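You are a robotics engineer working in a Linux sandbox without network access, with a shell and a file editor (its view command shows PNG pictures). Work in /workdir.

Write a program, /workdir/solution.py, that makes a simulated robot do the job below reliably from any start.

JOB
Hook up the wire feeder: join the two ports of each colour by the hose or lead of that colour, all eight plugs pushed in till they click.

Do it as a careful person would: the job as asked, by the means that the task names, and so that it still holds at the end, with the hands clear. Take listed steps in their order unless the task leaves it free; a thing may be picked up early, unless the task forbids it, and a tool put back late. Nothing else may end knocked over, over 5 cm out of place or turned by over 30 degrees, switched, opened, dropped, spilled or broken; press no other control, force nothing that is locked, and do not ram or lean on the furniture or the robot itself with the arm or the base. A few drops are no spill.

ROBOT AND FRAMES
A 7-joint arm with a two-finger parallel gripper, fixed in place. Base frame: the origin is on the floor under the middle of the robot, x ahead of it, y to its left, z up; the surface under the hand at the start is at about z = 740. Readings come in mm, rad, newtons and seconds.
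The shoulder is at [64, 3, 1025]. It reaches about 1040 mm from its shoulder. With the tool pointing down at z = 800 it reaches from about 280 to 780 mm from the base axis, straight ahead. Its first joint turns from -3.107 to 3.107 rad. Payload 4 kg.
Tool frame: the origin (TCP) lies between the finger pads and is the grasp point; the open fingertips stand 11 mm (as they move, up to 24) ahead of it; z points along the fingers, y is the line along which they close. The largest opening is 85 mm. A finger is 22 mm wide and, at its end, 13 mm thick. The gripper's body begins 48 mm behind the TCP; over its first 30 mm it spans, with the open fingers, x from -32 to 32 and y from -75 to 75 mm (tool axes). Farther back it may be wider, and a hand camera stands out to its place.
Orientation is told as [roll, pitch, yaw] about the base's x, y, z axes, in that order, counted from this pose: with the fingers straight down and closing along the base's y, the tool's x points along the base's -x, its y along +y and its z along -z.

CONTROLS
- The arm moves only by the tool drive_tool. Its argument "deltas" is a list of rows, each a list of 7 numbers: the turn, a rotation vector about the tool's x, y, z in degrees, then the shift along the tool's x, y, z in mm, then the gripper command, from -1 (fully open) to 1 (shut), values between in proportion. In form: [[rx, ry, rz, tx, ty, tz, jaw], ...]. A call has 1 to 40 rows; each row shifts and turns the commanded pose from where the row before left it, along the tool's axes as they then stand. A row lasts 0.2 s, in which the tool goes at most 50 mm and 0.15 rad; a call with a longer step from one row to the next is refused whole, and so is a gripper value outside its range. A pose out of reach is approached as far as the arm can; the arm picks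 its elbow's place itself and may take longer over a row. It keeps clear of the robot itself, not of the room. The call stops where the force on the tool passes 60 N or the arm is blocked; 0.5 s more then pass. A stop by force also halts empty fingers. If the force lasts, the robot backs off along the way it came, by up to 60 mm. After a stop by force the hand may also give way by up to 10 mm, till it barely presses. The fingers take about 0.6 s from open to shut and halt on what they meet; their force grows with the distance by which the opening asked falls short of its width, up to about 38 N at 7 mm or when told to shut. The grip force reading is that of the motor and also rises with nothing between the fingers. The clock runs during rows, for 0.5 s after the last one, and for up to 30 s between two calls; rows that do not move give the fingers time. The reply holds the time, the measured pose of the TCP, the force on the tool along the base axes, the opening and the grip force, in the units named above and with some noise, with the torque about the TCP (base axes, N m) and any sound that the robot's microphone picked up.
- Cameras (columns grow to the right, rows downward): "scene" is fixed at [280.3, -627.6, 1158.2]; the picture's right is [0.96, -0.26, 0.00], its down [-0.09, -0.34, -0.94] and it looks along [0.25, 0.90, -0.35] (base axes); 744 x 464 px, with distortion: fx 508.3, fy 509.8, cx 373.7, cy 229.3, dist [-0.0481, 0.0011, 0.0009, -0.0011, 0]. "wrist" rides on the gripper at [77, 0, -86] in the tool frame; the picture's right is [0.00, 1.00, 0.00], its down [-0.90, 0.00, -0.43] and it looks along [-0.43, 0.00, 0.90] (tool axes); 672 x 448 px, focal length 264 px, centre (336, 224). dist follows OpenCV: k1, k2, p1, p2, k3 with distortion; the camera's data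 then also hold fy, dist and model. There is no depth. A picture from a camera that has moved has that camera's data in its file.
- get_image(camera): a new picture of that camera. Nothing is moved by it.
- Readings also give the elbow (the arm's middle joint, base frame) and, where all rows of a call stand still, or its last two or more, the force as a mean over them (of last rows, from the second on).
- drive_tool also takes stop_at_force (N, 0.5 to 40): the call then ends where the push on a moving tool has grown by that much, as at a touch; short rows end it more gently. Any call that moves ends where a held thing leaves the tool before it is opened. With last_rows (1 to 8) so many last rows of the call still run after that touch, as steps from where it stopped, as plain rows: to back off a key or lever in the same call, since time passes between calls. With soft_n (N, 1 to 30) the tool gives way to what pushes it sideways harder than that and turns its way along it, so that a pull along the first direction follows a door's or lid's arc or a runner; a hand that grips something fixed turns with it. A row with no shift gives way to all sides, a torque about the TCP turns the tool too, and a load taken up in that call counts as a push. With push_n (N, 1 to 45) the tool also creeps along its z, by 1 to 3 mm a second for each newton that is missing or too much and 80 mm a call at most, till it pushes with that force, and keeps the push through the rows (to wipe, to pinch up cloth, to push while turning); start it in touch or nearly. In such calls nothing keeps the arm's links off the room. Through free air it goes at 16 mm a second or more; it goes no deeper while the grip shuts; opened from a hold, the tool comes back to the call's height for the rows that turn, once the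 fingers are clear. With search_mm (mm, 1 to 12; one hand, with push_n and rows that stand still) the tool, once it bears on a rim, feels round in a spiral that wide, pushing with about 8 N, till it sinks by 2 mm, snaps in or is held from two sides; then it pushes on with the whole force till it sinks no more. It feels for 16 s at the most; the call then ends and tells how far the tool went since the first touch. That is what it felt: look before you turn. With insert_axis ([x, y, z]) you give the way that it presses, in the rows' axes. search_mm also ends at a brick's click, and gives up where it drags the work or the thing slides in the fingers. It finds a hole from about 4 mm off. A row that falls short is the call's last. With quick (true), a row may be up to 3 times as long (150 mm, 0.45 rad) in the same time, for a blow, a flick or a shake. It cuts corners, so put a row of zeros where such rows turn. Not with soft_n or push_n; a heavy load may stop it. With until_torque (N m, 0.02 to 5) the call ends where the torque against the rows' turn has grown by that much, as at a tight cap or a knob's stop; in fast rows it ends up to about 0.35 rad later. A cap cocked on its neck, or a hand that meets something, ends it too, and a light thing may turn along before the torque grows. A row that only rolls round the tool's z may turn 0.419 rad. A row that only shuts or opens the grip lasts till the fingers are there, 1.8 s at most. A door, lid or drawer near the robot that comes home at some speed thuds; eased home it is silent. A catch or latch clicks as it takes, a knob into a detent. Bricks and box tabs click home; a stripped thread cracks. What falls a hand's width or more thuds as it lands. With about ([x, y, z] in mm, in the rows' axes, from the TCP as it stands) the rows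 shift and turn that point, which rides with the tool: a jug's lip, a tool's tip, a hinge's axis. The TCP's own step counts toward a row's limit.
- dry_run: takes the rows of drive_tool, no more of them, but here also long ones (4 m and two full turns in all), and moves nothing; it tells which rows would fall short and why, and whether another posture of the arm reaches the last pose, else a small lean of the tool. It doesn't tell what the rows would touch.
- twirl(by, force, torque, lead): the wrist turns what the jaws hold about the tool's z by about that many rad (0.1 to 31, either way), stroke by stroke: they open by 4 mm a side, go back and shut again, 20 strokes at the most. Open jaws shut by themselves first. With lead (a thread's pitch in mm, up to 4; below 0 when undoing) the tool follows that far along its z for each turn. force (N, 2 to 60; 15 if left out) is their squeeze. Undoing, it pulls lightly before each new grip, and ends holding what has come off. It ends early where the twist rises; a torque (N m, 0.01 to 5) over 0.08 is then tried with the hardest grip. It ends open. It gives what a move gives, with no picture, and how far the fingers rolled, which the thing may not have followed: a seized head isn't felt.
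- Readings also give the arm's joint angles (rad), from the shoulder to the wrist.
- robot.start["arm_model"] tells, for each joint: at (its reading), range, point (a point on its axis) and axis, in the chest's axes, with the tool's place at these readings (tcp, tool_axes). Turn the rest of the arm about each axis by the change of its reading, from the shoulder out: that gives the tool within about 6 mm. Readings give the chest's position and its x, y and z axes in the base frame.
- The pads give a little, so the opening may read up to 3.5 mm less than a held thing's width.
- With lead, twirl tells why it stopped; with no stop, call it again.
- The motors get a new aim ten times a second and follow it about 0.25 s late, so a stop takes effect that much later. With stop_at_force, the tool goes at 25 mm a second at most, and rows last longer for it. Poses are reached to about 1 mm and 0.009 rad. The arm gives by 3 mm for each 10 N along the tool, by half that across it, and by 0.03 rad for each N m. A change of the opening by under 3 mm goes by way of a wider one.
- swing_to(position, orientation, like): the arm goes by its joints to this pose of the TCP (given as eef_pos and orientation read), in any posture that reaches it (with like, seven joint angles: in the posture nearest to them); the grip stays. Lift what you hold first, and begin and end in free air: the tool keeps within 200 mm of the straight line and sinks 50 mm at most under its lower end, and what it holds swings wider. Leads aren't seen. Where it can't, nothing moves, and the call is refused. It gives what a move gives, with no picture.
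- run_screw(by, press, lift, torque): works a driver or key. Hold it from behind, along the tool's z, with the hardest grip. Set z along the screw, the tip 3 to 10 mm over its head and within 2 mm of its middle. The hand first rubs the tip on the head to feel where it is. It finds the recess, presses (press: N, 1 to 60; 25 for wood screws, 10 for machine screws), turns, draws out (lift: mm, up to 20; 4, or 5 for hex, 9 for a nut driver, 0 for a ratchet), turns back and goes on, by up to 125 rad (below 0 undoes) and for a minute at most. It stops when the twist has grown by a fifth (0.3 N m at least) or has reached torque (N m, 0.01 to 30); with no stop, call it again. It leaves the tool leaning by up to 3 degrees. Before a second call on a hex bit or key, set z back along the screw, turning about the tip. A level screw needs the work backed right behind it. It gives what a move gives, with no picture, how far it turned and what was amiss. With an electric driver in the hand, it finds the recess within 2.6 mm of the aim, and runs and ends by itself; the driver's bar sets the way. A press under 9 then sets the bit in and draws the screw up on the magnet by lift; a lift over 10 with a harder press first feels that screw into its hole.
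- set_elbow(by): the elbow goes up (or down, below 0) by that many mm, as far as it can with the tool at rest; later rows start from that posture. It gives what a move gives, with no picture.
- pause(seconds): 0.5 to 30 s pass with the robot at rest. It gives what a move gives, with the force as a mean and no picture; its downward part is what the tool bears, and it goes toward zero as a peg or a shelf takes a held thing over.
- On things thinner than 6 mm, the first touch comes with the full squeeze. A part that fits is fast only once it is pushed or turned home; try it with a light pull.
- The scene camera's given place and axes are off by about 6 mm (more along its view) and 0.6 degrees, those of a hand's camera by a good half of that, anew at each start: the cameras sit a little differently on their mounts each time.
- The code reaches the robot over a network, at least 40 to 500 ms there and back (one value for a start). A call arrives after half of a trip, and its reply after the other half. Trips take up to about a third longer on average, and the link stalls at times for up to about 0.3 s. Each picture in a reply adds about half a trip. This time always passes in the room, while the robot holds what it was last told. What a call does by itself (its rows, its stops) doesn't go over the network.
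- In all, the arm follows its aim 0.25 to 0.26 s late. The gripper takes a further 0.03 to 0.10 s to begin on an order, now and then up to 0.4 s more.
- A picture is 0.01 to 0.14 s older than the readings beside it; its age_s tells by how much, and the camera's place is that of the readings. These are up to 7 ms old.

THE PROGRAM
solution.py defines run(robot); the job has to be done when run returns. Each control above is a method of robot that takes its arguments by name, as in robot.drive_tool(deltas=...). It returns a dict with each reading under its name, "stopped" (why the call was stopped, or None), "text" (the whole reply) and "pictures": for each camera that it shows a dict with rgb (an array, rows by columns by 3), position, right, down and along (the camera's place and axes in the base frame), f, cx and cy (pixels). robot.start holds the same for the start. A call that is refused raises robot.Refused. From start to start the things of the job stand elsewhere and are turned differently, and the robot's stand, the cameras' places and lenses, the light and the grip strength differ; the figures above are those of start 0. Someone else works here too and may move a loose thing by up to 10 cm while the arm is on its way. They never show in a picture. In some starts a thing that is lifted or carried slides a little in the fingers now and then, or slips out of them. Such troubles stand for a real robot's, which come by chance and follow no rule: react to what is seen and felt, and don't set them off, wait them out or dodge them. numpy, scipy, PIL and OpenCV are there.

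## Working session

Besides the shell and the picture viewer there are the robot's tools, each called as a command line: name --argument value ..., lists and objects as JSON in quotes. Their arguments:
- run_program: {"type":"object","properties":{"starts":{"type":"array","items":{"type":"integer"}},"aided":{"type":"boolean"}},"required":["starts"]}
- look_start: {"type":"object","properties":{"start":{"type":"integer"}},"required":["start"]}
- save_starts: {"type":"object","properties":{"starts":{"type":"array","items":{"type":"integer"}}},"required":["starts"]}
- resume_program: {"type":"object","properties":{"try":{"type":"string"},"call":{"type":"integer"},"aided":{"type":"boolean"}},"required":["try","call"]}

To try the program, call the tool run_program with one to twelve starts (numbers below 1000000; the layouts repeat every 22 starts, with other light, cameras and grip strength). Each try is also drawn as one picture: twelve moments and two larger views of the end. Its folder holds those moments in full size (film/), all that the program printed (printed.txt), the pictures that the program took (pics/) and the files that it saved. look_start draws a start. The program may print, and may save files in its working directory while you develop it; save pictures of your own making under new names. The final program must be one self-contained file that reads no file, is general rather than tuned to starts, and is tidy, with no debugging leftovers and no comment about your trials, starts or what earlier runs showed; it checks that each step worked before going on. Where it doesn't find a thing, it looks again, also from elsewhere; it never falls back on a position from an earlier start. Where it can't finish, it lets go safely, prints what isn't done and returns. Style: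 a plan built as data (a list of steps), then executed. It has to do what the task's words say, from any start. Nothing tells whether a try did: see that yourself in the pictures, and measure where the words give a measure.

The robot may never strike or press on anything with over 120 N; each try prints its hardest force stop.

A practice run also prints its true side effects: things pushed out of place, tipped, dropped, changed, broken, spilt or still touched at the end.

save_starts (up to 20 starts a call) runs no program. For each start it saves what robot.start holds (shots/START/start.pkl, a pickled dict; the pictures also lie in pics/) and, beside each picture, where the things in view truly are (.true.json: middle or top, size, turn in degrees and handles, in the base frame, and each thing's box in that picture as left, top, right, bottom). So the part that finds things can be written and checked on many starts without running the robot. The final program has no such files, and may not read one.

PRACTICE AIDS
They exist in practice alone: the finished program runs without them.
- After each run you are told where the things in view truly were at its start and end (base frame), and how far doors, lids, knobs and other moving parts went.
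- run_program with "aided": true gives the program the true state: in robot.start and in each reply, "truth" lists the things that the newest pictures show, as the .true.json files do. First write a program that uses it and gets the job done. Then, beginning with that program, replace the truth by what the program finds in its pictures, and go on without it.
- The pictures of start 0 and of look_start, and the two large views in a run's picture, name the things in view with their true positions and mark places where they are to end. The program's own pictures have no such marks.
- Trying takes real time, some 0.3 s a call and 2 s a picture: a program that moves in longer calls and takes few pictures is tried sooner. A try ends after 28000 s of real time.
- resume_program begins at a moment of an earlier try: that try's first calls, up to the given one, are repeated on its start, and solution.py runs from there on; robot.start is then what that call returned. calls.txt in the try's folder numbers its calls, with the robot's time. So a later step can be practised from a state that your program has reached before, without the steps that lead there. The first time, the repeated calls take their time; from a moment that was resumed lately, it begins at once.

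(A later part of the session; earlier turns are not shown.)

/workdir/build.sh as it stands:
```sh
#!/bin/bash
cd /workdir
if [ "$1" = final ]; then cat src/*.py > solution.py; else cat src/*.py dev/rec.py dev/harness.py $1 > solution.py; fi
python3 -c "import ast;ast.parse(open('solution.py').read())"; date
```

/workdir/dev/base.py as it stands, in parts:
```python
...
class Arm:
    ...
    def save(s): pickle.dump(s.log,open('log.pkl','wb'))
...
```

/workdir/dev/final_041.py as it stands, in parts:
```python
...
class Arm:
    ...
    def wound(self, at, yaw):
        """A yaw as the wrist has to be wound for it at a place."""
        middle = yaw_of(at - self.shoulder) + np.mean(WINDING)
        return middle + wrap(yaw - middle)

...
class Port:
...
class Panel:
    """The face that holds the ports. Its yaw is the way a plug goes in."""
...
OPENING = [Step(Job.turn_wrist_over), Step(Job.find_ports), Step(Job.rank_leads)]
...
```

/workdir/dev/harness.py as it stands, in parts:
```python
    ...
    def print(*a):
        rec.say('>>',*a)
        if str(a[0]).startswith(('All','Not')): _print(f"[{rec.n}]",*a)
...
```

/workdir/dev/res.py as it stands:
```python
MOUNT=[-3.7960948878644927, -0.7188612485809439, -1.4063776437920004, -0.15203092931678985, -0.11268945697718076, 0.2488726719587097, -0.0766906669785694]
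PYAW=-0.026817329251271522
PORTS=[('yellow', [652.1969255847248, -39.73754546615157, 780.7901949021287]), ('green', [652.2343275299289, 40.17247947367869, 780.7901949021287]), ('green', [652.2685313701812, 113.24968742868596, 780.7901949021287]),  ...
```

```bash
cd /workdir && sed -n 595,1121p solution.py
```

```text
# What a plug looks like from above: groups of points in its own axes, and what its colour and black on them count.
PLUG_PATTERN = ((grid(np.linspace(-11, 11, 7), (-6.5, -3, 0, 3, 6.5)), 1.0, 0.0),
                (grid(np.linspace(-11, 11, 7), (-12.5, 12.5)), -0.7, 0.0),
                (grid((19, 22, 25), (-6.5, 0, 6.5)), -0.5, 0.0),
                (grid((16, 18, 20), (-1.5, 1.5)), 0.0, -0.4),
                (grid((-16, -18, -20), (-1.5, 1.5)), 0.0, 0.4),
                (grid((-20, -23, -26), (-8, 8)), -0.4, 0.0),
                (grid((-29, -32, -35, -38), (-1, 1)), 0.4, 0.0))

Spot = namedtuple("Spot", "at yaw")


class Chart:
    """What lies on the bench, as seen from straight above. Each cell is taken from its steepest view."""

    def __init__(self, panel, views):
        self.panel, self.z = panel, panel.bench_z + BARREL_RADIUS
        s, d = np.meshgrid(*(np.arange(low, low + size, CELL) for low, size in zip(CHART_CORNER, CHART_SIZE)))
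        self.points = panel.place(s, d, self.z)
        layers = {name: np.zeros(s.shape, bool) for name in (*COLOURS, "wood", "black")}
        steepest = np.full(s.shape, 0.55)
        for view in views:
            pixels = view.project(self.points)
            steep = (view.at[2] - self.z) / distance(self.points, view.at)
            at_face = s + (panel.s(view.at) - s) * np.clip(-d / np.maximum(panel.d(view.at) - d, 1.0), 0, 1)
            hidden = (d < 4) & (np.maximum(s, at_face) > panel.ends[0]) & (np.minimum(s, at_face) < panel.ends[1])
            better = (steep > steepest) & view.clear(pixels) & ~hidden
            steepest[better] = steep[better]
            for name, mask in {**view.masks, "wood": view.wood, "black": view.black}.items():
                layers[name][better] = sample(mask, pixels[better]) > 0.5
        self.inland, self.black = self.find_bench(layers["wood"]), layers["black"]
        # Closing fills the streaks that highlights leave in a colour.
        self.layers = {colour: self.without_specks(ndimage.binary_closing(layers[colour], np.ones((3, 3)))
                                                   & (self.inland > 0)) for colour in COLOURS}
        self.plugs = {colour: self.find_plugs(colour) for colour in COLOURS if colour != "yellow"}
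        for plug in sum(self.plugs.values(), []):
            # A brass nose looks yellow.
            self.layers["yellow"] &= ~self.stroke(plug, BARREL_HALF + 6, NOSE_END - 4, BARREL_RADIUS + 3)
        self.plugs["yellow"] = self.find_plugs("yellow")
        self.loops, self.room = self.find_loops(), {}

    def cells(self, points):
        return (np.stack([self.panel.s(points), self.panel.d(points)], -1) - CHART_CORNER) / CELL

    def read(self, image, points):
        return sample(image, self.cells(np.atleast_2d(points)))

    def stroke(self, plug, start, end, radius):
        """The cells near a stretch of a plug's axis."""
        ends = self.cells(plug.at + np.outer([start, end], heading(plug.yaw))).round().astype(int).tolist()
        return cv2.line(np.zeros(self.inland.shape, np.uint8), *map(tuple, ends), 1, int(2 * radius / CELL)) > 0

    @staticmethod
    def thickness(mask):
        """For each cell of a mask, how far it is from the nearest one outside."""
        return CELL * cv2.distanceTransform(mask.astype(np.uint8), cv2.DIST_L2, cv2.DIST_MASK_PRECISE)

    @staticmethod
    def without_specks(mask):
        labels, _ = ndimage.label(mask)
        return mask & (np.bincount(labels.ravel())[labels] * CELL ** 2 > 40)

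    def find_bench(self, wood):
        """For each cell, how far it is inside the bench's edge."""
        labels, count = ndimage.label(self.without_specks(ndimage.binary_opening(wood, iterations=2)))
        bench = np.zeros(wood.shape, np.uint8)
        if count:
            joined, _ = ndimage.label(self.thickness(labels == 0) < 14)
            cells = np.argwhere((joined == np.bincount(joined[labels > 0]).argmax()) & (labels > 0))
            cv2.fillConvexPoly(bench, cv2.convexHull(cells[:, ::-1].astype(np.int32)), 1)
        return self.thickness(bench)

    def find_plugs(self, colour):
        """The loose plugs of a colour, the clearest first."""
        mask = self.layers[colour]
        coloured, black = (cv2.GaussianBlur(layer.astype(np.float32), (0, 0), 0.8) for layer in (mask, self.black))
        labels, count = ndimage.label(self.thickness(mask) > 6.6)
        places = grid(np.arange(-6, 6.1, 1.5), (-1.5, 0, 1.5), np.radians(np.arange(0, 360, 6)))
        found = []
        for label in range(1, count + 1):
            middle = np.argwhere(labels == label).mean(0)[::-1]
            turns = np.exp(1j * places[:, 2:])
            centres = complex(*middle) + (places[:, :1] + 1j * places[:, 1:2]) * turns / CELL
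            scores = np.zeros(len(places))
            for points, in_colour, in_black in PLUG_PATTERN:
                cells = centres + turns * (points @ [1, 1j]) / CELL
                image = in_colour * coloured + in_black * black
                scores += sample(image, np.stack([cells.real, cells.imag], -1)).mean(1)
            best = scores.argmax()
            s, d = CHART_CORNER + CELL * np.array([centres[best, 0].real, centres[best, 0].imag])
            plug = Plug(colour, self.panel.place(s, d, self.z), self.panel.yaw + 90 + np.degrees(places[best, 2]), 0.0)
            seated = any(abs(s - self.panel.s(port.at)) < 30 and d < 40 for port in self.panel.ports_of(colour, [True]))
            if scores[best] > 0.85 and not seated:
                found.append((scores[best], plug))
        found.sort(key=lambda entry: -entry[0])
        return [plug for _, plug in found[:len(self.panel.ports_of(colour, [False]))]]

    def find_loops(self):
        """The cells within the loops of the leads that are in both their ports."""
        loops = np.zeros(self.inland.shape, np.uint8)
        for colour, mask in self.layers.items():
            if mask.any() and not self.panel.ports_of(colour, [False]):
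                labels, _ = ndimage.label(mask)
                cells = np.argwhere(mask & (np.bincount(labels.ravel())[labels] * CELL ** 2 > 150))
                if len(cells):
                    cv2.fillConvexPoly(loops, cv2.convexHull(cells[:, ::-1].astype(np.int32)), 1)
        return loops

    def brink(self, colour):
        """The place where a lead has come to the bench's edge, or None."""
        cells = self.layers[colour] & (self.inland < BRINK)
        return self.points[cells].mean(0) if cells.any() else None

    def spots(self, colour):
        """Places along the hose of a colour, away from its plugs, with the way it runs there."""
        mask = self.layers[colour]
        thickness = self.thickness(mask)
        hose = self.points[mask]
        spots = []
        for point in self.points[mask & (thickness == ndimage.maximum_filter(thickness, 3))]:
            if (any(distance(point, spot.at) < 10 for spot in spots)
                    or any(distance(point, plug.at) < BOOT_END + 12 for plug in self.plugs[colour])):
                continue
            near = hose[distance(hose, point) < 15]
            _, spreads, axes = np.linalg.svd(near - near.mean(0), full_matrices=False)
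            if len(near) > 28 and spreads[0] > 2.2 * spreads[1]:
                spots.append(Spot(at_height(near.mean(0), self.panel.bench_z + HOSE_RADIUS), yaw_of(axes[0])))
        return spots

    def whole_lead(self, colour):
        """The cells of a lead, with its pieces joined where something hides it."""
        labels, count = ndimage.label(self.layers[colour])
        pieces = [np.argwhere(labels == label)[:, ::-1] for label in range(1, count + 1)]
        lead, joined = self.layers[colour].astype(np.uint8), pieces[:1]
        del pieces[:1]
        while pieces:
            tree = KDTree(np.vstack(joined))
            links = [tree.query(piece) for piece in pieces]
            index = int(np.argmin([lengths.min() for lengths, _ in links]))
            (lengths, others), piece = links[index], pieces.pop(index)
            if CELL * lengths.min() < 130:
                ends = (piece[lengths.argmin()], tree.data[others[lengths.argmin()]])
                cv2.line(lead, *(tuple(map(int, end)) for end in ends), 1, int(2 * HOSE_RADIUS / CELL))
            joined.append(piece)
        return lead > 0

    def crossed(self, colour, start, end):
        """The colours of the other leads that lie on a straight way."""
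        way = np.linspace(start, end, int(distance(start, end) / CELL) + 2)
        return {other for other in COLOURS if other != colour and self.read(self.whole_lead(other), way).max() > 0.5}

    def lying_on(self, colour):
        """The colours of the other leads that hide a part of a lead."""
        hidden = self.whole_lead(colour) & ~self.layers[colour]
        return {other for other in COLOURS if np.sum(hidden & self.layers[other]) > 4}

    def gaps(self, colour, points):
        """How far these points stay from the leads of the other colours, and from their plugs alone."""
        if colour not in self.room:
            others = [other for other in COLOURS if other != colour]
            plugs = np.zeros(self.inland.shape, bool)
            for plug in (plug for other in others for plug in self.plugs[other]):
                plugs |= self.stroke(plug, -BOOT_END, NOSE_END - 3, 4.0) | self.stroke(plug, 0, BARREL_HALF, 8.5)
            leads = np.any([plugs, *(self.whole_lead(other) for other in others)], 0)
            self.room[colour] = (self.thickness(~leads), self.thickness(~plugs))
        return [float(self.read(room, points).min()) for room in self.room[colour]]
# -------------------------------------------------------------------- choosing the next move

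PLUG_OPENING = 28.0
HOSE_OPENING = 22.0
HOVER = 55.0 * UP
TILTS = (12.0, 22.0, 5.0, 30.0)
RAKE_TILT = 20.0
# How far from its port a hose is pinched at least; and at least, to lift an end of it back over the bench's edge.
NEAR_PINCH = 150.0
FAR_PINCH = 232.0
STEEPEST_GOOD_TILT = 25.0
# Where it is cramped the hand stands off to the left or right: how far, how much wider it opens, its roll and tilt.
STANCES = [(aside, wider, 0.0, tilt) for aside, wider in ((0, 0), (4, -2), (-4, -2), (17, 30), (-17, 30))
           for tilt in TILTS]
LEANING_STANCES = [(17 * side, 30, -8.0 * side, tilt) for side in (1, -1) for tilt in (12.0, 5.0)]
# The costs of moves are reckoned in mm of detour.
INWARD_COST = 100.0
PERCH_COST = 120.0
CRAMPED_COST = 200.0
TANGLE_COST = 250.0
LOOSEN_COST = 450.0
LOOP_COST = 700.0
RETRY_COST = 200.0

Grip = namedtuple("Grip", "pose width")
Move = namedtuple("Move", "cost action at arguments goal", defaults=(None,))


def cheapest(moves):
    return min(moves, key=lambda move: move.cost, default=None)


def footprint(grip):
    """The patch of the bench under and between the open fingers."""
    pose, half = grip.pose, grip.width / 2 + 12
    marks = grid((-11, 0, 11), np.linspace(-half, half, 13))
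    return pose.at + 18 * pose.axes[:, 2] + marks @ np.array([heading(pose.yaw), heading(pose.yaw + 90)])


def on_bench(panel, pose, width):
    """The grip that has a pose's place between the fingers and their tips on the bench."""
    axes = pose.axes
    rise = panel.bench_z + lowest_corner(axes, width) - pose.at[2]
    return Grip(pose.shifted(axes[:, 2] * rise / axes[2, 2]), width)


class Planner:
    """Chooses grips and moves from a chart of the bench and from the moves that were tried before."""

    def __init__(self, arm, chart, tried):
        self.arm, self.chart, self.panel, self.tried = arm, chart, chart.panel, tried

    def repeats(self, action, at, within=30.0):
        return sum(name == action and distance(place, at) < within for name, place in self.tried)

    def move(self, cost, action, at, *arguments, goal=None):
        return Move(cost + RETRY_COST * self.repeats(action, at), action, at, arguments, goal)

    def next_move(self, colour):
        """The best move toward getting a plug of a lead in, or None."""
        moves = self.takes(self.chart.plugs[colour])
        if all(move.cost > LOOSEN_COST for move in moves):
            moves += self.loosenings(colour)
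        return cheapest(moves)

    def catch_up(self, colours):
        """The best easy move for leads that had to be passed over and may have come free, or None."""
        moves = self.takes(plug for colour in colours for plug in self.chart.plugs[colour])
        return cheapest(move for move in moves if move.cost < LOOSEN_COST)

    def rescue(self, colour):
        """The best move to keep a loose lead at the bench's edge from sliding off, or None.

        It is drawn in by its hose, or plugged in at one end if it will then lie out of the others' way.
        """
        def out_of_the_way(plug):
            port, cost = self.port_for(plug)
            return cost < INWARD_COST and not self.chart.crossed(colour, plug.at, port.at)

        panel, brink = self.panel, self.chart.brink(colour)
        if brink is None or panel.ports_of(colour, [True]):
            return None
        end = min(self.chart.plugs[colour] + self.chart.spots(colour), default=None,
                  key=lambda part: distance(part.at, brink))
        moves = self.shifts(colour, end)
        if all(panel.ports_of(port.colour, [True]) for port in panel.ports_within(colour)):
            moves += self.takes(filter(out_of_the_way, self.chart.plugs[colour]))
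        return cheapest(moves)

    # The order of the leads.

    def depth_of(self, colour):
        """How far from the panel a lead lies."""
        return np.mean([self.panel.d(spot.at) for spot in self.chart.spots(colour)] or [0.0])

    def swept_by(self, colour):
        """The leads that lie farther out than this one before both its ports, where its free end will swing."""
        out = np.outer([self.depth_of(colour), LEAD_LENGTH[colour]], -self.panel.inward)
        return set.intersection(*(self.chart.crossed(colour, *(port.at + out)) for port in self.panel.ports_of(colour)))

    def ranking(self):
        """A lead waits for those with ports between its own and, if it can, for those that it would sweep aside.

        Otherwise the inner leads come first, and those that lie nearer to the panel.
        """
        order, within = [], self.panel.ports_within

        def waits(colour):
            return any(port.colour not in order for port in within(colour))

        def rank(colour):
            sweeps = any(other not in order and not waits(other) for other in self.swept_by(colour))
            return waits(colour), sweeps, len(within(colour)), self.depth_of(colour)

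        for _ in COLOURS:
            order.append(min((colour for colour in COLOURS if colour not in order), key=rank))
        return order

    # Grips.

    def can_set_down(self, grip, room=2.0):
        return (self.arm.reaches(grip.pose) and self.arm.reaches(grip.pose.shifted(HOVER))
                and self.panel.clearance(grip.pose, grip.width) > room)

    def grips(self, at, yaw, opening, stances=STANCES):
        """The grips on something on the bench, with the hand along a yaw, for which it has reach and room."""
        for aside, wider, roll, tilt in stances:
            pose = Pose(at + aside * heading(yaw + 90), self.arm.wound(at, yaw), tilt, roll)
            grip = on_bench(self.panel, pose, opening + wider)
            if self.can_set_down(grip):
                yield grip

    def plug_grips(self, plug):
        """The grips on a plug, the best first."""
        return sorted(self.grips(plug.at, plug.yaw, PLUG_OPENING, STANCES + LEANING_STANCES), key=self.flaws)

    def flaws(self, grip):
        """Whether a grip has only the fingers' corners on the plug, and whether it nearly grazes the panel."""
        return grip.pose.tilt > STEEPEST_GOOD_TILT, self.panel.clearance(*grip) < 5.0

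    def in_loop(self, at):
        """Tells whether a place is within the loop of a connected lead, where the fingers may hook it."""
        return self.chart.read(self.chart.loops, at)[0] > 0.5

    def free_grip(self, colour, grips):
        """The first of these grips whose fingers come down on the bare bench, or None."""
        return next((grip for grip in grips if self.chart.gaps(colour, footprint(grip))[0] > 2.5), None)

    def plug_grip(self, plug):
        """A grip on a plug, or None; and whether its fingers will perch on another hose."""
        grips = self.plug_grips(plug)
        grip = self.free_grip(plug.colour, grips)
        if grip:
            return grip, False
        return next((grip for grip in grips if grip.width <= PLUG_OPENING
                     and self.chart.gaps(plug.colour, footprint(grip))[1] > 2.5), None), True

    def bare_place(self, plug, pose):
        """The nearest place on the bare bench to set down a plug, held in that pose, and grip it anew; or None."""
        seated = self.panel.ports_of(plug.colour, [True])
        steps = np.arange(-80.0, 81.0, 8.0)
        for by in sorted(grid(steps, steps, [0.0]), key=np.linalg.norm):
            at = at_height(plug.at + by, self.chart.z)
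            grips = [on_bench(self.panel, each, PLUG_OPENING)
                     for each in (pose.shifted(at - plug.at), Pose(at, plug.yaw, TILTS[0]))]
            if (all(distance(at, port.at) < distance(plug.at, port.at) + 5 for port in seated)
                    and self.chart.read(self.chart.inland, at)[0] > 35
                    and all(self.chart.gaps(plug.colour, footprint(grip))[0] > 10 and self.can_set_down(grip, 5.0)
                            for grip in grips)):
                return at
        return None

    # Taking a plug to its port.

    def resting_place(self, port, side, length, radius=145.0, bend=90.0):
        """Where a lead runs, that far from its plug in a port, when it bends to one side and then goes straight."""
        turn = min(np.radians(bend), max(0.0, length - BOOT_END) / radius)
        straight = max(0.0, length - BOOT_END - radius * turn)
        s = self.panel.s(port.at) + side * (radius * (1 - np.cos(turn)) + straight * np.sin(turn))
        d = SEATED_D + BOOT_END + radius * np.sin(turn) + straight * np.cos(turn)
        at = self.panel.place(s, d, self.panel.bench_z + HOSE_RADIUS)
        return Spot(at, self.panel.yaw + 180 - side * np.degrees(turn))

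    def open_side(self, colour):
        """For a lead that is in one port, the way along the panel to its other port."""
        (taken,), (empty,) = (self.panel.ports_of(colour, [state]) for state in (True, False))
        return np.sign(self.panel.s(empty.at) - self.panel.s(taken.at))

    def port_for(self, plug):
        """The port for a plug, and its cost. A lead is better pulled than pushed, and left lying to the outside."""
        panel, ports = self.panel, self.panel.ports_of(plug.colour, [False])
        if len(ports) == 1:
            return ports[0], 0.0
        ends = [other.at for other in self.chart.plugs[plug.colour] if other is not plug]
        tail = panel.s(ends[0] if ends else plug.at - LEAD_LENGTH[plug.colour] * heading(plug.yaw))
        side = 1 if tail > panel.s(plug.at) else -1
        port = ports[0] if side > 0 else ports[1]
        rest = panel.s(self.resting_place(port, side, LEAD_LENGTH[plug.colour]).at)
        return port, 0.5 * max(0.0, side * (rest - tail)) + INWARD_COST * (panel.ends[0] < rest < panel.ends[1])

    def tangles(self, plug, port):
        """In how many ways a lead gets mixed up with others if this is the first plug of it to go in.

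        It may be carried back over a lead that lies on it. An outer lead also swings straight out from the port
        and over the bench's edge, and there may be no room to pinch it and bring it back.
        """
        panel, colour = self.panel, plug.colour
        if panel.ports_of(colour, [True]):
            return 0
        pinch = Grip(Pose(port.at - (FAR_PINCH + 30) * panel.inward, panel.yaw, 0.0), HOSE_OPENING)
        return (bool(self.chart.lying_on(colour) & self.chart.crossed(colour, plug.at, port.at))
                + bool(panel.ports_within(colour) and not self.free_grip(colour, [pinch])))

    def winds_true(self, plug):
        """Tells whether the wrist can turn a plug to face the panel without putting a loop in its lead."""
        turn = self.arm.wound(plug.at, plug.yaw) - self.panel.yaw
        if self.panel.ports_of(plug.colour, [True]):
            return -60 < self.open_side(plug.colour) * turn < 190
        return abs(turn) < 170

    def takes(self, plugs):
        """Moves that take one of these plugs to a port."""
        moves = []
        for plug in plugs:
            (grip, perched), (port, cost) = self.plug_grip(plug), self.port_for(plug)
            if grip and self.winds_true(plug) and self.chart.read(self.chart.inland, plug.at)[0] > 15:
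                cost += CRAMPED_COST * (grip.pose.roll != 0 or any(self.flaws(grip)))
                cost += PERCH_COST * perched + TANGLE_COST * self.tangles(plug, port)
                cost += LOOP_COST * self.in_loop(plug.at)
                moves.append(self.move(cost, "plug_in", plug.at, plug, port))
        return moves

    # Moving a lead so that a plug of it can be taken.

    def loosenings(self, colour):
        def cost(plug):
            return self.port_for(plug)[1] + max(0.0, 3 * (distance(plug.at, self.arm.shoulder) - 750))

        plug = min(self.chart.plugs[colour], key=cost, default=None)
        return self.shifts(colour, plug) + (self.rakes(plug) if plug else [])

    def crowding(self, colour, place):
        """How bad a place is for a plug: near other leads, the bench's edge or the machines, out of reach, or tried."""
        grip = on_bench(self.panel, Pose(place.at, self.arm.wound(place.at, place.yaw), TILTS[0]), PLUG_OPENING)
        gap = self.chart.gaps(colour, footprint(grip))[0]
        cost = 4 * max(0.0, 25 - gap) + 10 * max(0.0, 8 - gap)
        cost += 3 * max(0.0, 15 - self.chart.gaps(colour, place.at + NOSE_END * heading(place.yaw))[0])
        cost += 3 * max(0.0, 75 - self.chart.read(self.chart.inland, place.at)[0])
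        cost += 4 * max(0.0, 35 - self.panel.clearance(*grip))
        cost += RETRY_COST * (self.repeats("plug_in", place.at) + self.repeats("lay", place.at, 20.0) / 2)
        return cost + 300 * (self.in_loop(place.at) or not self.arm.reaches(grip.pose.shifted(2 * HOVER)))

    def curves(self, port):
        """The ways in which a lead may lie from its port: cost, place of its end, radius and bend; the best first."""
        curves = []
        for radius, bend in grid(np.arange(80, 181, 20), (70, 90, 105, 120)):
            end = self.resting_place(port, self.open_side(port.colour), LEAD_LENGTH[port.colour], radius, bend)
            cost = self.crowding(port.colour, end) + 0.2 * abs(radius - 130) + abs(bend - 90)
            curves.append((cost, end, radius, bend))
        return sorted(curves, key=lambda entry: entry[0])[:12]

    def clearings(self, colour, end):
        """Places for the end of a loose lead, about parallel to the panel, and their costs; the best first."""
        parallel = self.panel.yaw + 90 * np.sign(wrap(end.yaw - self.panel.yaw))
        turn = wrap(parallel - end.yaw)
        yaw = end.yaw + turn - np.clip(turn, -15, 15)
        places = []
        for along, across in grid(np.arange(-60, 161, 20), np.arange(-120, 121, 15)):
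            place = Spot(end.at + along * heading(yaw) + across * heading(yaw + 90), yaw)
            if np.hypot(along, across) > 25:
                places.append((self.crowding(colour, place) + 0.2 * np.hypot(along, across) + max(0.0, -along), place))
        return sorted(places, key=lambda entry: entry[0])[:12]

    def shifts(self, colour, plug):
        """Moves that take a lead by its hose to a better place."""
        panel, seated = self.panel, self.panel.ports_of(colour, [True])
        least = NEAR_PINCH if plug or self.chart.brink(colour) is None else FAR_PINCH
        spots = [spot for spot in self.chart.spots(colour) if self.chart.read(self.chart.inland, spot.at)[0] > 25
                 and self.chart.gaps(colour, spot.at)[0] > 20
                 and all(distance(spot.at, port.at) > least for port in seated)]
        if not spots:
            return []
        if plug:
            end = Spot(plug.at, plug.yaw)
        elif seated:
            end = max(spots, key=lambda spot: distance(spot.at, seated[0].at))
        else:
            end = min(spots, key=lambda spot: distance(spot.at, self.arm.shoulder))
        places, moves = self.curves(seated[0]) if seated else self.clearings(colour, end), []
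        for spot, half in itertools.product(spots, (0, 180)):
            grip = self.free_grip(colour, self.grips(spot.at, spot.yaw + half, HOSE_OPENING))
            if not grip:
                continue
            tightness = max(0.0, 1 - self.chart.gaps(colour, footprint(grip))[0] / 15)
            for cost, place, *curve in places:
                at, turn = self.curved(seated[0], spot, plug, *curve) if seated else self.moved(spot, end, place)
                there = on_bench(panel, Pose(at, grip.pose.yaw + turn, grip.pose.tilt), HOSE_OPENING)
                if distance(at, spot.at) > 20 and self.can_set_down(there, 5.0):
                    cost += LOOSEN_COST + distance(spot.at, end.at) + abs(grip.width - HOSE_OPENING)
                    cost += CRAMPED_COST * tightness + PERCH_COST * (self.free_grip(colour, [there]) is None)
                    cost += LOOP_COST / 2 * (self.in_loop(spot.at) or self.in_loop(at))
                    moves.append(self.move(cost, "shift", spot.at, colour, spot, grip, there.pose, goal=place.at))
        return moves

    def curved(self, port, spot, plug, *curve):
        """Where a spot of a lead goes, and how far it turns, to lie in a curve from its port."""
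        length = chord = distance(spot.at, port.at) - SEATED_D
        onward = spot.at - port.at
        if plug:
            longest = chord * np.interp(chord, (130, 230), (1.1, 1.3))
            length = min(LEAD_LENGTH[port.colour] - distance(spot.at, plug.at), longest)
            onward = plug.at - spot.at if distance(spot.at, plug.at) < 150 else onward
        goal, away = self.resting_place(port, self.open_side(port.colour), length, *curve), self.panel.yaw + 180
        yaw = spot.yaw + 180 * (heading(spot.yaw) @ onward < 0)
        return goal.at, wrap(goal.yaw - away) - wrap(yaw - away)

    @staticmethod
    def moved(spot, end, place):
        """Where a spot of a lead goes, and how far it turns, for the lead's end to come to a place."""
        turn = place.yaw - end.yaw
        return place.at + Rotation.from_euler("z", turn, degrees=True).apply(spot.at - end.at), turn

    def rakes(self, plug):
        """Moves that draw a loose lead out from the panel with the shut fingers."""
        panel, moves = self.panel, []
        if panel.d(plug.at) > 60:
            return []
        for at, thickness in [(plug.at, 14.0)] + [(spot.at, 8.0) for spot in self.chart.spots(plug.colour)]:
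            for spare in (6.0, 3.0, 0.0):
                behind = at_height(at + (thickness + spare + 11) * panel.inward, panel.bench_z + 4)
                grip = on_bench(panel, Pose(behind, panel.yaw, RAKE_TILT), 0.0)
                if panel.d(at) < 70 and self.can_set_down(grip, 1.0):
                    cost = LOOSEN_COST + distance(at, plug.at) + 130 - 5 * spare
                    moves.append(self.move(cost, "rake", at, at, grip))
                    break
        return moves


# ----------------------------------------------------------------------------------- the job

# Where the hand camera stands to look: s, d, height over the bench, yaw from the panel's, tilt.
PORT_VIEWS = ((-60, 170, 160, -35, 27), (-170, 190, 190, 0, 27), (-230, 150, 140, 35, 30), (-20, 120, 190, 0, 5),
              (-30, 160, 160, 35, 27), (170, 130, 140, 0, 22), (200, 160, 160, -35, 27))
BENCH_VIEWS = tuple((s, 200, 320, 0, -8) for s in (-340, -150, 40, 230))
OUTER_VIEWS = ((420, 170, 300, 20, -8), (130, 270, 300, 0, -15), (-250, 270, 300, 0, -15), (-520, 170, 300, -20, -8))
SEAT_VIEWS = tuple((s, 165, 200, 0, 17) for s in (-195, -60, 60, 195))
CAMERA_AT = np.array([77.0, 0.0, -86.0])

LOW_HEIGHT = 44.0
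CARRY_HEIGHT = 65.0
CROSSING_HEIGHT = 100.0
SHIFT_HEIGHTS = (35.0, 95.0)
LOOSE_OPENING = 2 * BARREL_RADIUS + 4
# Where a plug lies in the tool's axes when it is gripped well, and the most that it may lie back and down.
GOOD_GRIP = np.array([-1.0, 0.0, 17.8])
MOST_BACK = 5.0
MOST_DOWN = 21.3
SNAG = 8.0
MOVES_PER_TRY = 6
RESCUES_PER_LEAD = 3
```

```bash
cd /workdir && cat dev/harness.py | head -120; cat dev/rec.py | head -60; ./build.sh
```

```text
# development harness
_run, _print = run, print
def _sd(job, at): 
    P=job.panel; return (round(float(P.s(at))),round(float(P.d(at))),round(float(at[2]),1))
def _truth(T):
    return [Plug(t['name'].split()[0],np.array(t['centre'],float),t['yaw']+90,t['tilt']-90).changed(np.array([-5.5,0,0,0,0])) for t in T or [] if 'plug' in t['name']]
def _err(p,T):
    T=[t for t in _truth(T) if t.colour==p.colour]
    if not T: return None
    t=min(T,key=lambda t:distance(t.at,p.at)); return np.r_[(p.at-t.at)@t.axes,wrap(p.yaw-t.yaw),p.pitch-t.pitch]
def run(robot):
    global print, fit_plug, stands_proud
    np.set_printoptions(precision=1,suppress=True,linewidth=200)
    rec=Rec(robot); jobs=[]; fits=[]
    def print(*a):
        rec.say('>>',*a)
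        if str(a[0]).startswith(('All','Not')): _print(f"[{rec.n}]",*a)
    init=Job.__init__
    def __init__(s,r):
        init(s,r); jobs.append(s)
        if 'RESUME' in globals(): RESUME(s)
    Job.__init__=__init__
    def wrapm(name,before=None,after=None):
        f=getattr(Job,name)
        def g(s,*a):
            if before: rec.say(name,before(s,*a))
            r=f(s,*a)
            if after: 
                t=after(s,r,*a)
                if t: rec.say(name,'->',t)
            return r
        g.__name__=name; setattr(Job,name,g)
    _resc=Planner.rescue
    def rescue(s,c):
        m=_resc(s,c)
        if m: rec.say('>> RESCUE',c,m.action,round(m.cost),_sd(jobs[0],s.chart.brink(c)))
        return m
    Planner.rescue=rescue
    def sv(s,r,*a):
        r=s.planner.chart
        rec.chartlog=getattr(rec,'chartlog',[])+[(len(rec.pics),[p.taken for p in s.panel.ports],len(s.views))]
        return ' '.join(c[0]+str([_sd(s,p.at)[:2]+(round(wrap(p.yaw-s.panel.yaw)),) for p in r.plugs[c]]) for c in COLOURS if r.plugs[c] or s.panel.ports_of(c,[False]))
    wrapm('chart_from',after=sv)
    wrapm('plug_in',lambda s,p,port:(p.colour,_sd(s,p.at),'->',_sd(s,port.at)))
    wrapm('measure',after=lambda s,r,p:(_sd(s,r[0].at),round(r[0].pitch),'tilt',r[1].pose.tilt,'w',r[1].width,'roll',r[1].pose.roll,'perch',s.planner.plug_grip(r[0])[1]))
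    wrapm('hold',after=lambda s,r,p:(s.held.at,round(s.held.pitch,1)))
    wrapm('check_grip',after=lambda s,r:(s.held.at,round(s.held.pitch,1)))
    wrapm('push_home',after=lambda s,r,p:(r,_sd(s,s.in_hand().at)))
    wrapm('press',after=lambda s,r:(r,round(s.short(),1)))
    wrapm('reseat',lambda s,p,x:(p.colour,round(x,1)))
    wrapm('regrip',lambda s,p:(_sd(s,p.at)))
    wrapm('come_down',after=lambda s,r,p:f'{r:.1f}')
    wrapm('shift',lambda s,c,spot,g,t:(c,_sd(s,g.pose.at),round(g.pose.yaw-s.panel.yaw),g.width,'->',_sd(s,t.at),round(t.yaw-s.panel.yaw)))
    wrapm('rake',lambda s,at,p:(_sd(s,at),_sd(s,p.pose.at)))
    _sp=stands_proud
    def stands_proud(v,P,p):
        r=_sp(v,P,p); rec.say('proud',p.colour,round(r,1)); return r
    _fit=fit_plug
    def fit_plug(views,guess,spread,start=None):
        r=_fit(views,guess,spread,start); rec.say('fit',len(views),_sd(jobs[0],r[0].at),round(r[0].pitch,1),round(r[1],2),'err',_err(r[0],rec.truth))
        fits.append((len(rec.pics),len(views),tuple(guess),spread,start)); return r
    try: _run(rec)
    except Exception as e:
        import traceback; rec.say(traceback.format_exc().replace('~','').replace('^','')); _print('EXC',repr(e))
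    finally:
        j=jobs[0]; P=j.panel
        rec.save(mount=j.mount,yaw=P and P.yaw,ports=P and [(p.colour,p.at) for p in P.ports],fits=fits,charts=getattr(rec,'chartlog',[]))
import pickle, builtins
class Rec:
    """Development wrapper: records pictures and calls."""
    def __init__(s, robot):
        s.r=robot; s.start=robot.start; s.Refused=robot.Refused; s.pics=[]; s.keep=[]; s.chartlog=[]; s.f=open('log.txt','w'); s.n=0; s.last=robot.start; s.truth=robot.start.get('truth')
    def say(s,*a): builtins.print(f"[{s.n} {s.last['time_s']:.0f}s]",*a,file=s.f,flush=True)
    def __getattr__(s,name):
        def call(**k):
            s.n+=1
            r=getattr(s.r,name)(**k)
            if 'eef_pos' in r:
                s.last=r
                more0=('heard: %s | '%r['heard'] if r.get('heard') else ''); extra=' '.join(f"{a}={b}" for a,b in k.items() if a not in('deltas','insert_axis','like','position','orientation'))
                more=more0+' | '.join(l for l in r['text'].split('\n') if l.startswith(('the tool went','stopped')))
                builtins.print(f"   {s.n} {r['time_s']:.1f} {name[:5]} {len(k.get('deltas',[]))} {extra} p{r['eef_pos']} o{np.round(np.degrees(r['orientation']),1).tolist()} F{r['force']} w{r['opening']} q6={r['joint angles'][5]} q7={r['joint angles'][6]} {more[:150]}",file=s.f,flush=True)
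            if name=='get_image':
                p=dict(r['pictures'][k['camera']]); p['jpg']=cv2.imencode('.png',p.pop('rgb'))[1]
                s.pics.append(dict(n=s.n,cam=k['camera'],pic=p,truth=r.get('truth'),reading={a:s.last[a] for a in('eef_pos','orientation','opening')})); s.truth=r.get('truth')
                builtins.print(f"   {s.n} picture {len(s.pics)-1} {k['camera']}",file=s.f,flush=True)
            return r
        return call
    def save(s,**more):
        pickle.dump(dict(pics=s.pics,**more),open('log.pkl','wb'))
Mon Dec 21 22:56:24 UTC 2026
```

run_program --starts '[288964]'

```text
start 288964: the program ran to its end; ended at 649 s after 303 calls; force stops 0; side effects: none; picture: runs/044_start288964/film.png
truly, at the start (base frame, mm): red water hose middle [347.0, 406.0, 744.0]; red hose plug middle [227.0, 516.0, 749.0], turned 49.0 degrees; red hose plug middle [473.0, 303.0, 749.0], turned -131.0 degrees; blue water hose middle [251.0, 271.0, 744.0]; blue hose plug middle [100.0, 391.0, 749.0], turned 57.0 degrees; blue hose plug middle [421.0, 179.0, 749.0], turned -124.0 degrees; green gas hose middle [643.0, 120.0, 744.0]; green hose plug middle [522.0, 230.0, 749.0], turned 49.0 degrees; green hose plug middle [768.0, 18.0, 749.0], turned -131.0 degrees; yellow control lead middle [446.0, 40.0, 744.0]; yellow plug middle [334.0, 197.0, 749.0], turned 40.0 degrees; yellow plug middle [583.0, -97.0, 749.0], turned -140.0 degrees
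truly, at the end (base frame, mm): red water hose middle [368.0, 334.0, 772.0]; red hose plug middle [405.0, 426.0, 780.0], turned -45.0 degrees; red hose plug middle [460.0, 371.0, 780.0], turned -45.0 degrees; blue water hose middle [363.0, 331.0, 766.0]; blue hose plug middle [362.0, 468.0, 780.0], turned -45.0 degrees; blue hose plug middle [500.0, 330.0, 780.0], turned -46.0 degrees; green gas hose middle [543.0, 159.0, 768.0]; green hose plug middle [583.0, 248.0, 780.0], turned -45.0 degrees; green hose plug middle [635.0, 196.0, 780.0], turned -45.0 degrees; yellow control lead middle [549.0, 148.0, 771.0]; yellow plug middle [542.0, 289.0, 780.0], turned -45.0 degrees; yellow plug middle [691.0, 140.0, 780.0], turned -45.0 degrees
[303] All eight plugs are in.
```

```bash
cd /workdir && awk '$1>=160 && $1<=330 {printf "%s:%s:%s  ", $1,$2,substr($4,1,3)}' runs/043_start288964/calls.txt; echo; ls runs/043_start288964/pics | head -8; ls runs/043_start288964/pics | wc -l; ls runs/043_start288964/film; cat dev/res.py dev/mkres.py; ls -a runs/043_start288964
```

```text
160:335.3:dri  161:335.5:get  162:337.5:dri  163:337.7:get  164:344.2:dri  165:344.4:get  166:346.5:dri  167:347.9:dri  168:353.6:dri  169:353.8:get  170:356.0:dri  171:356.2:get  172:358.6:dri  173:358.8:get  174:360.8:dri  175:361.0:get  176:368.1:dri  177:368.3:get  178:369.9:dri  179:370.9:dri  180:372.1:dri  181:373.2:dri  182:375.1:dri  183:377.4:dri  184:378.5:dri  185:387.2:dri  186:388.9:dri  187:397.6:dri  188:400.1:dri  189:401.2:dri  190:402.4:dri  191:406.3:dri  192:407.6:dri  193:413.7:dri  194:413.9:get  195:416.1:dri  196:416.3:get  197:418.5:dri  198:418.8:get  199:420.8:dri  200:421.0:get  201:428.2:dri  202:428.4:get  203:429.9:dri  204:431.1:dri  205:432.1:dri  206:434.0:dri  207:436.6:dri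  208:437.9:dri  209:442.2:dri  210:446.9:dri  211:448.1:dri  212:449.1:dri  213:453.1:dri  214:454.4:dri  215:460.7:dri  216:460.9:get  217:463.1:dri  218:463.3:get  219:465.5:dri  220:465.8:get  221:468.5:dri  222:468.7:get  223:473.2:dri  224:473.4:get  225:475.6:dri  226:478.2:dri  227:478.4:get  228:480.7:dri  229:480.9:get  230:482.9:dri  231:483.1:get  232:485.3:dri  233:485.5:get  234:492.6:dri  235:492.8:get  236:494.3:dri  237:496.2:dri  238:498.7:dri  239:499.8:dri  240:503.3:dri  241:506.7:dri  242:507.9:dri  243:509.0:dri  244:512.9:dri  245:514.2:dri  246:520.3:dri  247:520.5:get  248:522.6:dri  249:522.8:get  250:524.9:dri  251:525.1:get  252:527.3:dri  253:527.5:get  254:534.6:dri  255:534.9:get  256:536.3:dri  257:538.2:dri  258:540.6:dri  259:541.8:dri  260:550.5:dri  261:552.2:dri  262:561.0:dri  263:563.7:dri  264:564.7:dri  265:566.0:dri  266:569.9:dri  267:571.2:dri  268:577.3:dri  269:577.5:get  270:579.7:dri  271:579.9:get  272:582.0:dri  273:582.1:get  274:584.4:dri  275:584.6:get  276:589.3:dri  277:589.6:get  278:591.1:dri  279:593.6:dri  280:593.8:get  281:596.0:dri  282:596.2:get  283:598.4:dri  284:598.6:get  285:600.6:dri  286:600.9:get  287:605.9:dri  288:606.0:get  289:607.8:dri  290:608.0:get  291:609.3:dri  292:611.2:dri  293:613.6:dri  294:614.8:dri  295:623.5:dri  296:632.2:dri  297:633.4:dri  298:633.5:get  299:635.3:dri  300:638.5:dri  301:642.1:dri  302:643.2:dri  303:645.9:dri  304:647.6:dri  305:649.4:dri  306:649.6:get  307:651.7:dri  308:651.9:get  309:653.9:dri  310:654.1:get  311:656.2:dri  312:656.4:get  313:663.3:dri  314:663.5:get  315:665.0:dri  316:666.1:dri  317:668.0:dri  318:670.5:dri  319:671.6:dri  320:680.3:dri  321:685.6:dri  322:687.4:dri  323:688.4:dri  324:692.4:dri  325:693.7:dri  326:698.2:dri  327:698.3:get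  328:700.4:dri  329:700.6:get  330:702.6:dri  
000_scene.json
000_scene.png
000_wrist.json
000_wrist.png
006_wrist.json
006_wrist.png
008_wrist.json
008_wrist.png
334
00_0s.png
01_45s.png
02_89s.png
03_136s.png
04_194s.png
05_281s.png
06_442s.png
07_611s.png
08_796s.png
09_939s.png
10_1101s.png
11_1283s.png

MOUNT=[-3.7960948878644927, -0.7188612485809439, -1.4063776437920004, -0.15203092931678985, -0.11268945697718076, 0.2488726719587097, -0.0766906669785694]
PYAW=-0.026817329251271522
PORTS=[('yellow', [652.1969255847248, -39.73754546615157, 780.7901949021287]), ('green', [652.2343275299289, 40.17247947367869, 780.7901949021287]), ('green', [652.2685313701812, 113.24968742868596, 780.7901949021287]), ('yellow', [652.2956430387248, 171.1743247077543, 780.7901949021287]), ('blue', [652.3227607098896, 229.11178671014696, 780.7901949021287]), ('red', [652.3498913026106, 287.07685588320743, 780.7901949021287]), ('red', [652.3864560103369, 365.19810573762004, 780.7901949021287]), ('blue', [652.4145729080165, 425.2704357336995, 780.7901949021287])]
import pickle,sys
L=pickle.load(open('runs/%s/log.pkl'%sys.argv[1],'rb'))
print('\nMOUNT=%r\nPYAW=%r\nPORTS=%r'%(L['mount'].tolist(),float(L['yaw']),[(c,a.tolist()) for c,a in L['ports']]))
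.
..
calls.txt
film
film.png
pics
printed.txt
solution.py
```

```bash
cd /workdir && ls runs/043_start288964/pics | grep png | tr '\n' ' '; python3 - <<'E'
from PIL import Image
import glob
d='runs/043_start288964/'
ims=[Image.open(d+'film/06_442s.png'),Image.open(d+'film/07_611s.png'),Image.open(d+'film/09_939s.png'),Image.open(d+'film/10_1101s.png')]
w,h=ims[0].size
o=Image.new('RGB',(2*w,2*h))
for i,m in enumerate(ims): o.paste(m,((i%2)*w,(i//2)*h))
o.save('/tmp/m.png'); print(o.size)
E
```

```text
000_scene.png 000_wrist.png 006_wrist.png 008_wrist.png 011_wrist.png 013_wrist.png 016_wrist.png 018_wrist.png 021_wrist.png 023_wrist.png 027_wrist.png 029_wrist.png 032_wrist.png 034_wrist.png 037_wrist.png 039_wrist.png 051_wrist.png 062_wrist.png 064_wrist.png 067_wrist.png 069_wrist.png 072_wrist.png 074_wrist.png 085_wrist.png 094_wrist.png 097_wrist.png 099_wrist.png 101_wrist.png 104_wrist.png 106_wrist.png 118_wrist.png 129_wrist.png 131_wrist.png 133_wrist.png 135_wrist.png 138_wrist.png 140_wrist.png 149_wrist.png 159_wrist.png 161_wrist.png 164_wrist.png 166_wrist.png 168_wrist.png 170_wrist.png 178_wrist.png 189_wrist.png 192_wrist.png 194_wrist.png 196_wrist.png 198_wrist.png 203_wrist.png 205_wrist.png 207_wrist.png 209_wrist.png 211_wrist.png 230_wrist.png 232_wrist.png 234_wrist.png 237_wrist.png 239_wrist.png 254_wrist.png 256_wrist.png 258_wrist.png 261_wrist.png 263_wrist.png 266_wrist.png 268_wrist.png 270_wrist.png 272_wrist.png 275_wrist.png 288_wrist.png 290_wrist.png 292_wrist.png 294_wrist.png 296_wrist.png 311_wrist.png 314_wrist.png 316_wrist.png 318_wrist.png 320_wrist.png 323_wrist.png 325_wrist.png 327_wrist.png 329_wrist.png 331_wrist.png 333_wrist.png 342_wrist.png 351_wrist.png 353_wrist.png 355_wrist.png 357_wrist.png 359_wrist.png 373_wrist.png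 375_wrist.png 377_wrist.png 379_wrist.png 381_wrist.png 383_wrist.png 392_wrist.png 401_wrist.png 403_wrist.png 405_wrist.png 407_wrist.png 416_wrist.png 418_wrist.png 420_wrist.png 422_wrist.png 425_wrist.png 428_wrist.png 430_wrist.png 432_wrist.png 434_wrist.png 447_wrist.png 449_wrist.png 451_wrist.png 453_wrist.png 455_wrist.png 468_wrist.png 470_wrist.png 472_wrist.png 474_wrist.png 476_wrist.png 479_wrist.png 481_wrist.png 483_wrist.png 485_wrist.png 487_wrist.png 500_wrist.png 502_wrist.png 504_wrist.png 506_wrist.png 508_wrist.png 511_wrist.png 513_wrist.png 515_wrist.png 517_wrist.png 520_wrist.png 534_wrist.png 536_wrist.png 538_wrist.png 540_wrist.png 550_wrist.png 552_wrist.png 554_wrist.png 556_wrist.png 558_wrist.png 576_wrist.png 578_wrist.png 580_wrist.png 582_wrist.png 584_wrist.png 597_wrist.png 600_wrist.png 602_wrist.png 604_wrist.png 606_wrist.png 619_wrist.png 621_wrist.png 623_wrist.png 625_wrist.png 627_wrist.png 629_wrist.png 637_wrist.png 646_wrist.png 648_wrist.png 650_wrist.png 652_wrist.png (1280, 800)
```

View /tmp/m.png

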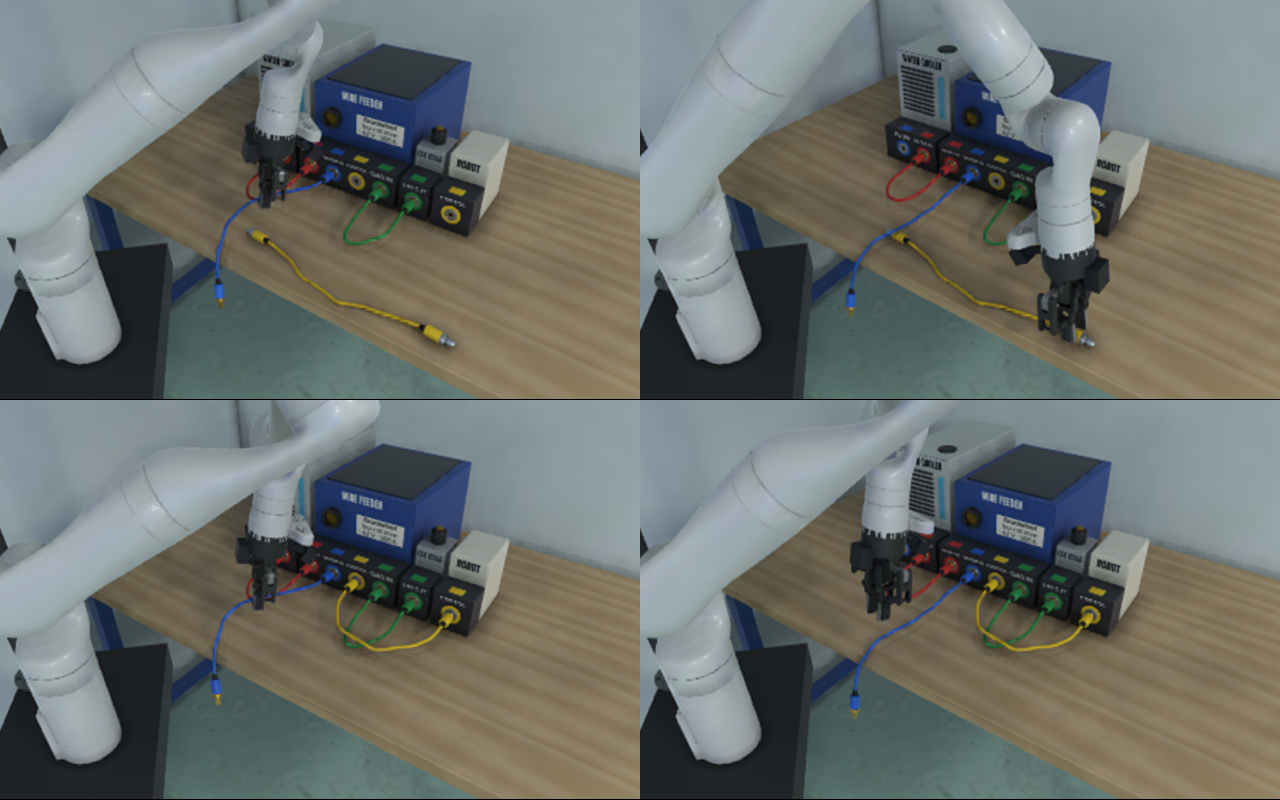

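```bash
cd /workdir && grep -l "def RESUME" dev/*.py | head; f=$(grep -l "def RESUME" dev/*.py | tail -1); cat $f; python3 dev/mkres.py 044_start288964 > dev/res.py; cat dev/res.py; cat dev/charts.py | head -50; cat dev/lib.py | head -60
```

```text
dev/drops.py
dev/giveup.py
dev/slid.py


# development: grip plugs too far forward, unknown to the program
def RESUME(job):
    import random
    rec=job.robot; rnd=random.Random(int(rec.start['pictures']['wrist']['rgb'].astype(int).sum()))
    seen=set(); measure,take=Job.measure,Job.take; state={'by':0}
    def measure2(self,plug):
        plug,grip=measure(self,plug); key=(plug.colour,len(self.panel.ports_of(plug.colour,[True]))); state['by']=0
        if key not in seen and grip.pose.tilt<13 and grip.width<=28 and not self.planner.plug_grip(plug)[1] and (key[1]==0 or rnd.random()<0.4):
            seen.add(key); state['by']=rnd.uniform(14,21); rec.say('>> SLID',key,round(state['by']))
            grip=grip._replace(pose=grip.pose.shifted(state['by']*heading(plug.yaw)))
            plug=plug._replace(at=plug.at+state['by']*heading(plug.yaw))
        return plug,grip
    Job.measure=measure2
    anew=Job.grip_anew
    def grip_anew(self,*a):
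        r=anew(self,*a); rec.say('>> ANEW',r,_sd(self,self.in_hand().at)); return r
    Job.grip_anew=grip_anew

MOUNT=[1.2757225831380712, -0.14444078842978794, 0.9937107059007979, -0.31346893168762735, 0.20917966422294387, -0.20818898635472766, -0.2843060834219718]
PYAW=45.05853495246304
PORTS=[('yellow', [701.7920747266242, 149.6288813648712, 780.066411679415]), ('green', [645.1330320810683, 206.17227323327333, 780.066411679415]), ('green', [593.3003830567596, 257.89912297362486, 780.066411679415]), ('yellow', [552.2934533392701, 298.82235054810116, 780.066411679415]), ('blue', [511.22478265506203, 339.8071930654442, 780.066411679415]), ('red', [470.0440331018393, 380.9038856796996, 780.066411679415]), ('red', [415.0338505005508, 435.8017831086282, 780.066411679415]), ('blue', [372.51057276106536, 478.23826357996245, 780.066411679415])]
# usage: charts.py run_dir i j k ... : draws the surveys
exec(open('dev/t3.py').read().split("if __name__")[0])
d=sys.argv[1]; L=load(d); P=Panel(L['yaw'],[Port(c,a) for c,a in L['ports']])
ims=[]; print([(i,L['pics'][n-1]['n']) for i,(n,*t) in enumerate(L['charts'])])
for i in map(int,sys.argv[2:]):
    n,tk,k=L['charts'][i]
    for p,t in zip(P.ports,tk): p.taken=t
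    C=Chart(P,[View(p['pic'],L['mount'],p['reading']['opening']) for p in L['pics'][n-k:n]])
    im=np.ascontiguousarray(draw(C)[20:,100:-20]); cv2.putText(im,f"{i} call {L['pics'][n-1]['n']}",(5,15),0,.5,(255,255,255)); ims.append(im)
while len(ims)%2: ims.append(0*ims[0])
if ims: Image.fromarray(np.vstack([np.hstack(ims[i:i+2]) for i in range(0,len(ims),2)])).save('v/m.png')
import glob,pickle,sys,json
for f in sorted(glob.glob('/workdir/src/*.py')): exec(compile(open(f).read(),f,'exec'))
from PIL import Image
np.set_printoptions(precision=2,suppress=True,linewidth=200)
def load(d):
    L=pickle.load(open(d+'/log.pkl','rb'))
    for p in L['pics']: p['pic']['rgb']=cv2.imdecode(p['pic'].pop('jpg'),1)
    return L
```

```bash
cd /workdir && cat >> dev/res.py <<'E'
def RESUME(job):
    global OPENING
    job.mount=np.array(MOUNT); job.panel=Panel(PYAW,[Port(c,np.array(a)) for c,a in PORTS])
    for i in (1,2,4,5,6): job.panel.ports[i].taken=True
    job.order=['green','red','blue','yellow']; OPENING=[]
    job.arm.yaw=job.arm.wound(job.arm.at,job.arm.yaw)
E
./build.sh dev/res.py; sed -n 337,388p src/../dev/final_041.py
```

```text
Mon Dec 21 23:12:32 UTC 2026
# --------------------------------------------------------------------------------- the panel

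class Port:
    def __init__(self, colour, at):
        self.colour, self.at, self.taken, self.clicked = colour, at, False, False


class Panel:
    """The face that holds the ports. Its yaw is the way a plug goes in."""

    def __init__(self, yaw, ports):
        self.yaw, self.inward, self.along = yaw, heading(yaw), heading(yaw + 90)
        self.ports = sorted(ports, key=lambda port: port.at @ self.along)
        self.origin = at_height(np.mean([port.at for port in ports], 0), 0.0)
        self.bench_z = self.ports[0].at[2] - PORT_HEIGHT
        self.ends = (self.s(self.ports[0].at) - 40.0, self.s(self.ports[-1].at) + 40.0)

    def place(self, s, d, z):
        s, d, z = (np.asarray(value, float)[..., None] for value in (s, d, z))
        return self.origin + s * self.along - d * self.inward + z * UP

    def s(self, points):
        return (points - self.origin) @ self.along

    def d(self, points):
        return (self.origin - points) @ self.inward

    def clearance(self, pose, width):
        """How far the hand stays from the port blocks, the machines behind them and the seated plugs."""
        points = pose.at + hand_points(width) @ pose.axes.T
        s, d, height = self.s(points), self.d(points), points[:, 2] - self.bench_z
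        beside = np.maximum(self.ends[0] - s, s - self.ends[1])
        gaps = [np.max([beside, d, height - BLOCK_HEIGHT], 0), np.max([beside, d + 20, height - 270], 0)]
        for port in self.ports:
            radius, length = (10.0, SEATED_D + BOOT_END) if port.taken else (13.0, 3.0)
            gaps.append(np.maximum(np.hypot(s - self.s(port.at), height - PORT_HEIGHT) - radius, d - length))
        return float(np.min(gaps))

    def hose_gap(self, at):
        """How far a place is, seen from above, from where the hoses of the seated plugs run clear of the bench."""
        return min((np.hypot(self.s(at) - self.s(port.at), max(0.0, self.d(at) - 140))
                    for port in self.ports if port.taken), default=np.inf)

    def ports_of(self, colour, taken=(False, True)):
        return [port for port in self.ports if port.colour == colour and port.taken in taken]

    def ports_within(self, colour):
        """The ports between the two of a colour."""
        first, last = (self.ports.index(port) for port in self.ports_of(colour))
        return self.ports[first + 1:last]
```

resume_program --try "043_start288964" --call 167

```text
start 288964: the program ran to its end; ended at 810 s after 225 calls; force stops 0; side effects: none; picture: runs/045_start288964/film.png
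truly, at the start (base frame, mm): red water hose middle [347.0, 406.0, 744.0]; red hose plug middle [227.0, 516.0, 749.0], turned 49.0 degrees; red hose plug middle [473.0, 303.0, 749.0], turned -131.0 degrees; blue water hose middle [251.0, 271.0, 744.0]; blue hose plug middle [100.0, 391.0, 749.0], turned 57.0 degrees; blue hose plug middle [421.0, 179.0, 749.0], turned -124.0 degrees; green gas hose middle [643.0, 120.0, 744.0]; green hose plug middle [522.0, 230.0, 749.0], turned 49.0 degrees; green hose plug middle [768.0, 18.0, 749.0], turned -131.0 degrees; yellow control lead middle [446.0, 40.0, 744.0]; yellow plug middle [334.0, 197.0, 749.0], turned 40.0 degrees; yellow plug middle [583.0, -97.0, 749.0], turned -140.0 degrees
truly, at the end (base frame, mm): red water hose middle [368.0, 335.0, 771.0]; red hose plug middle [405.0, 426.0, 780.0], turned -45.0 degrees; red hose plug middle [460.0, 371.0, 780.0], turned -45.0 degrees; blue water hose middle [363.0, 331.0, 767.0]; blue hose plug middle [362.0, 468.0, 780.0], turned -45.0 degrees; blue hose plug middle [500.0, 330.0, 780.0], turned -46.0 degrees; green gas hose middle [544.0, 158.0, 769.0]; green hose plug middle [582.0, 248.0, 780.0], turned -45.0 degrees; green hose plug middle [635.0, 196.0, 780.0], turned -45.0 degrees; yellow control lead middle [548.0, 148.0, 771.0]; yellow plug middle [542.0, 289.0, 780.0], turned -44.0 degrees; yellow plug middle [691.0, 140.0, 780.0], turned -45.0 degrees
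[225] All eight plugs are in.
```

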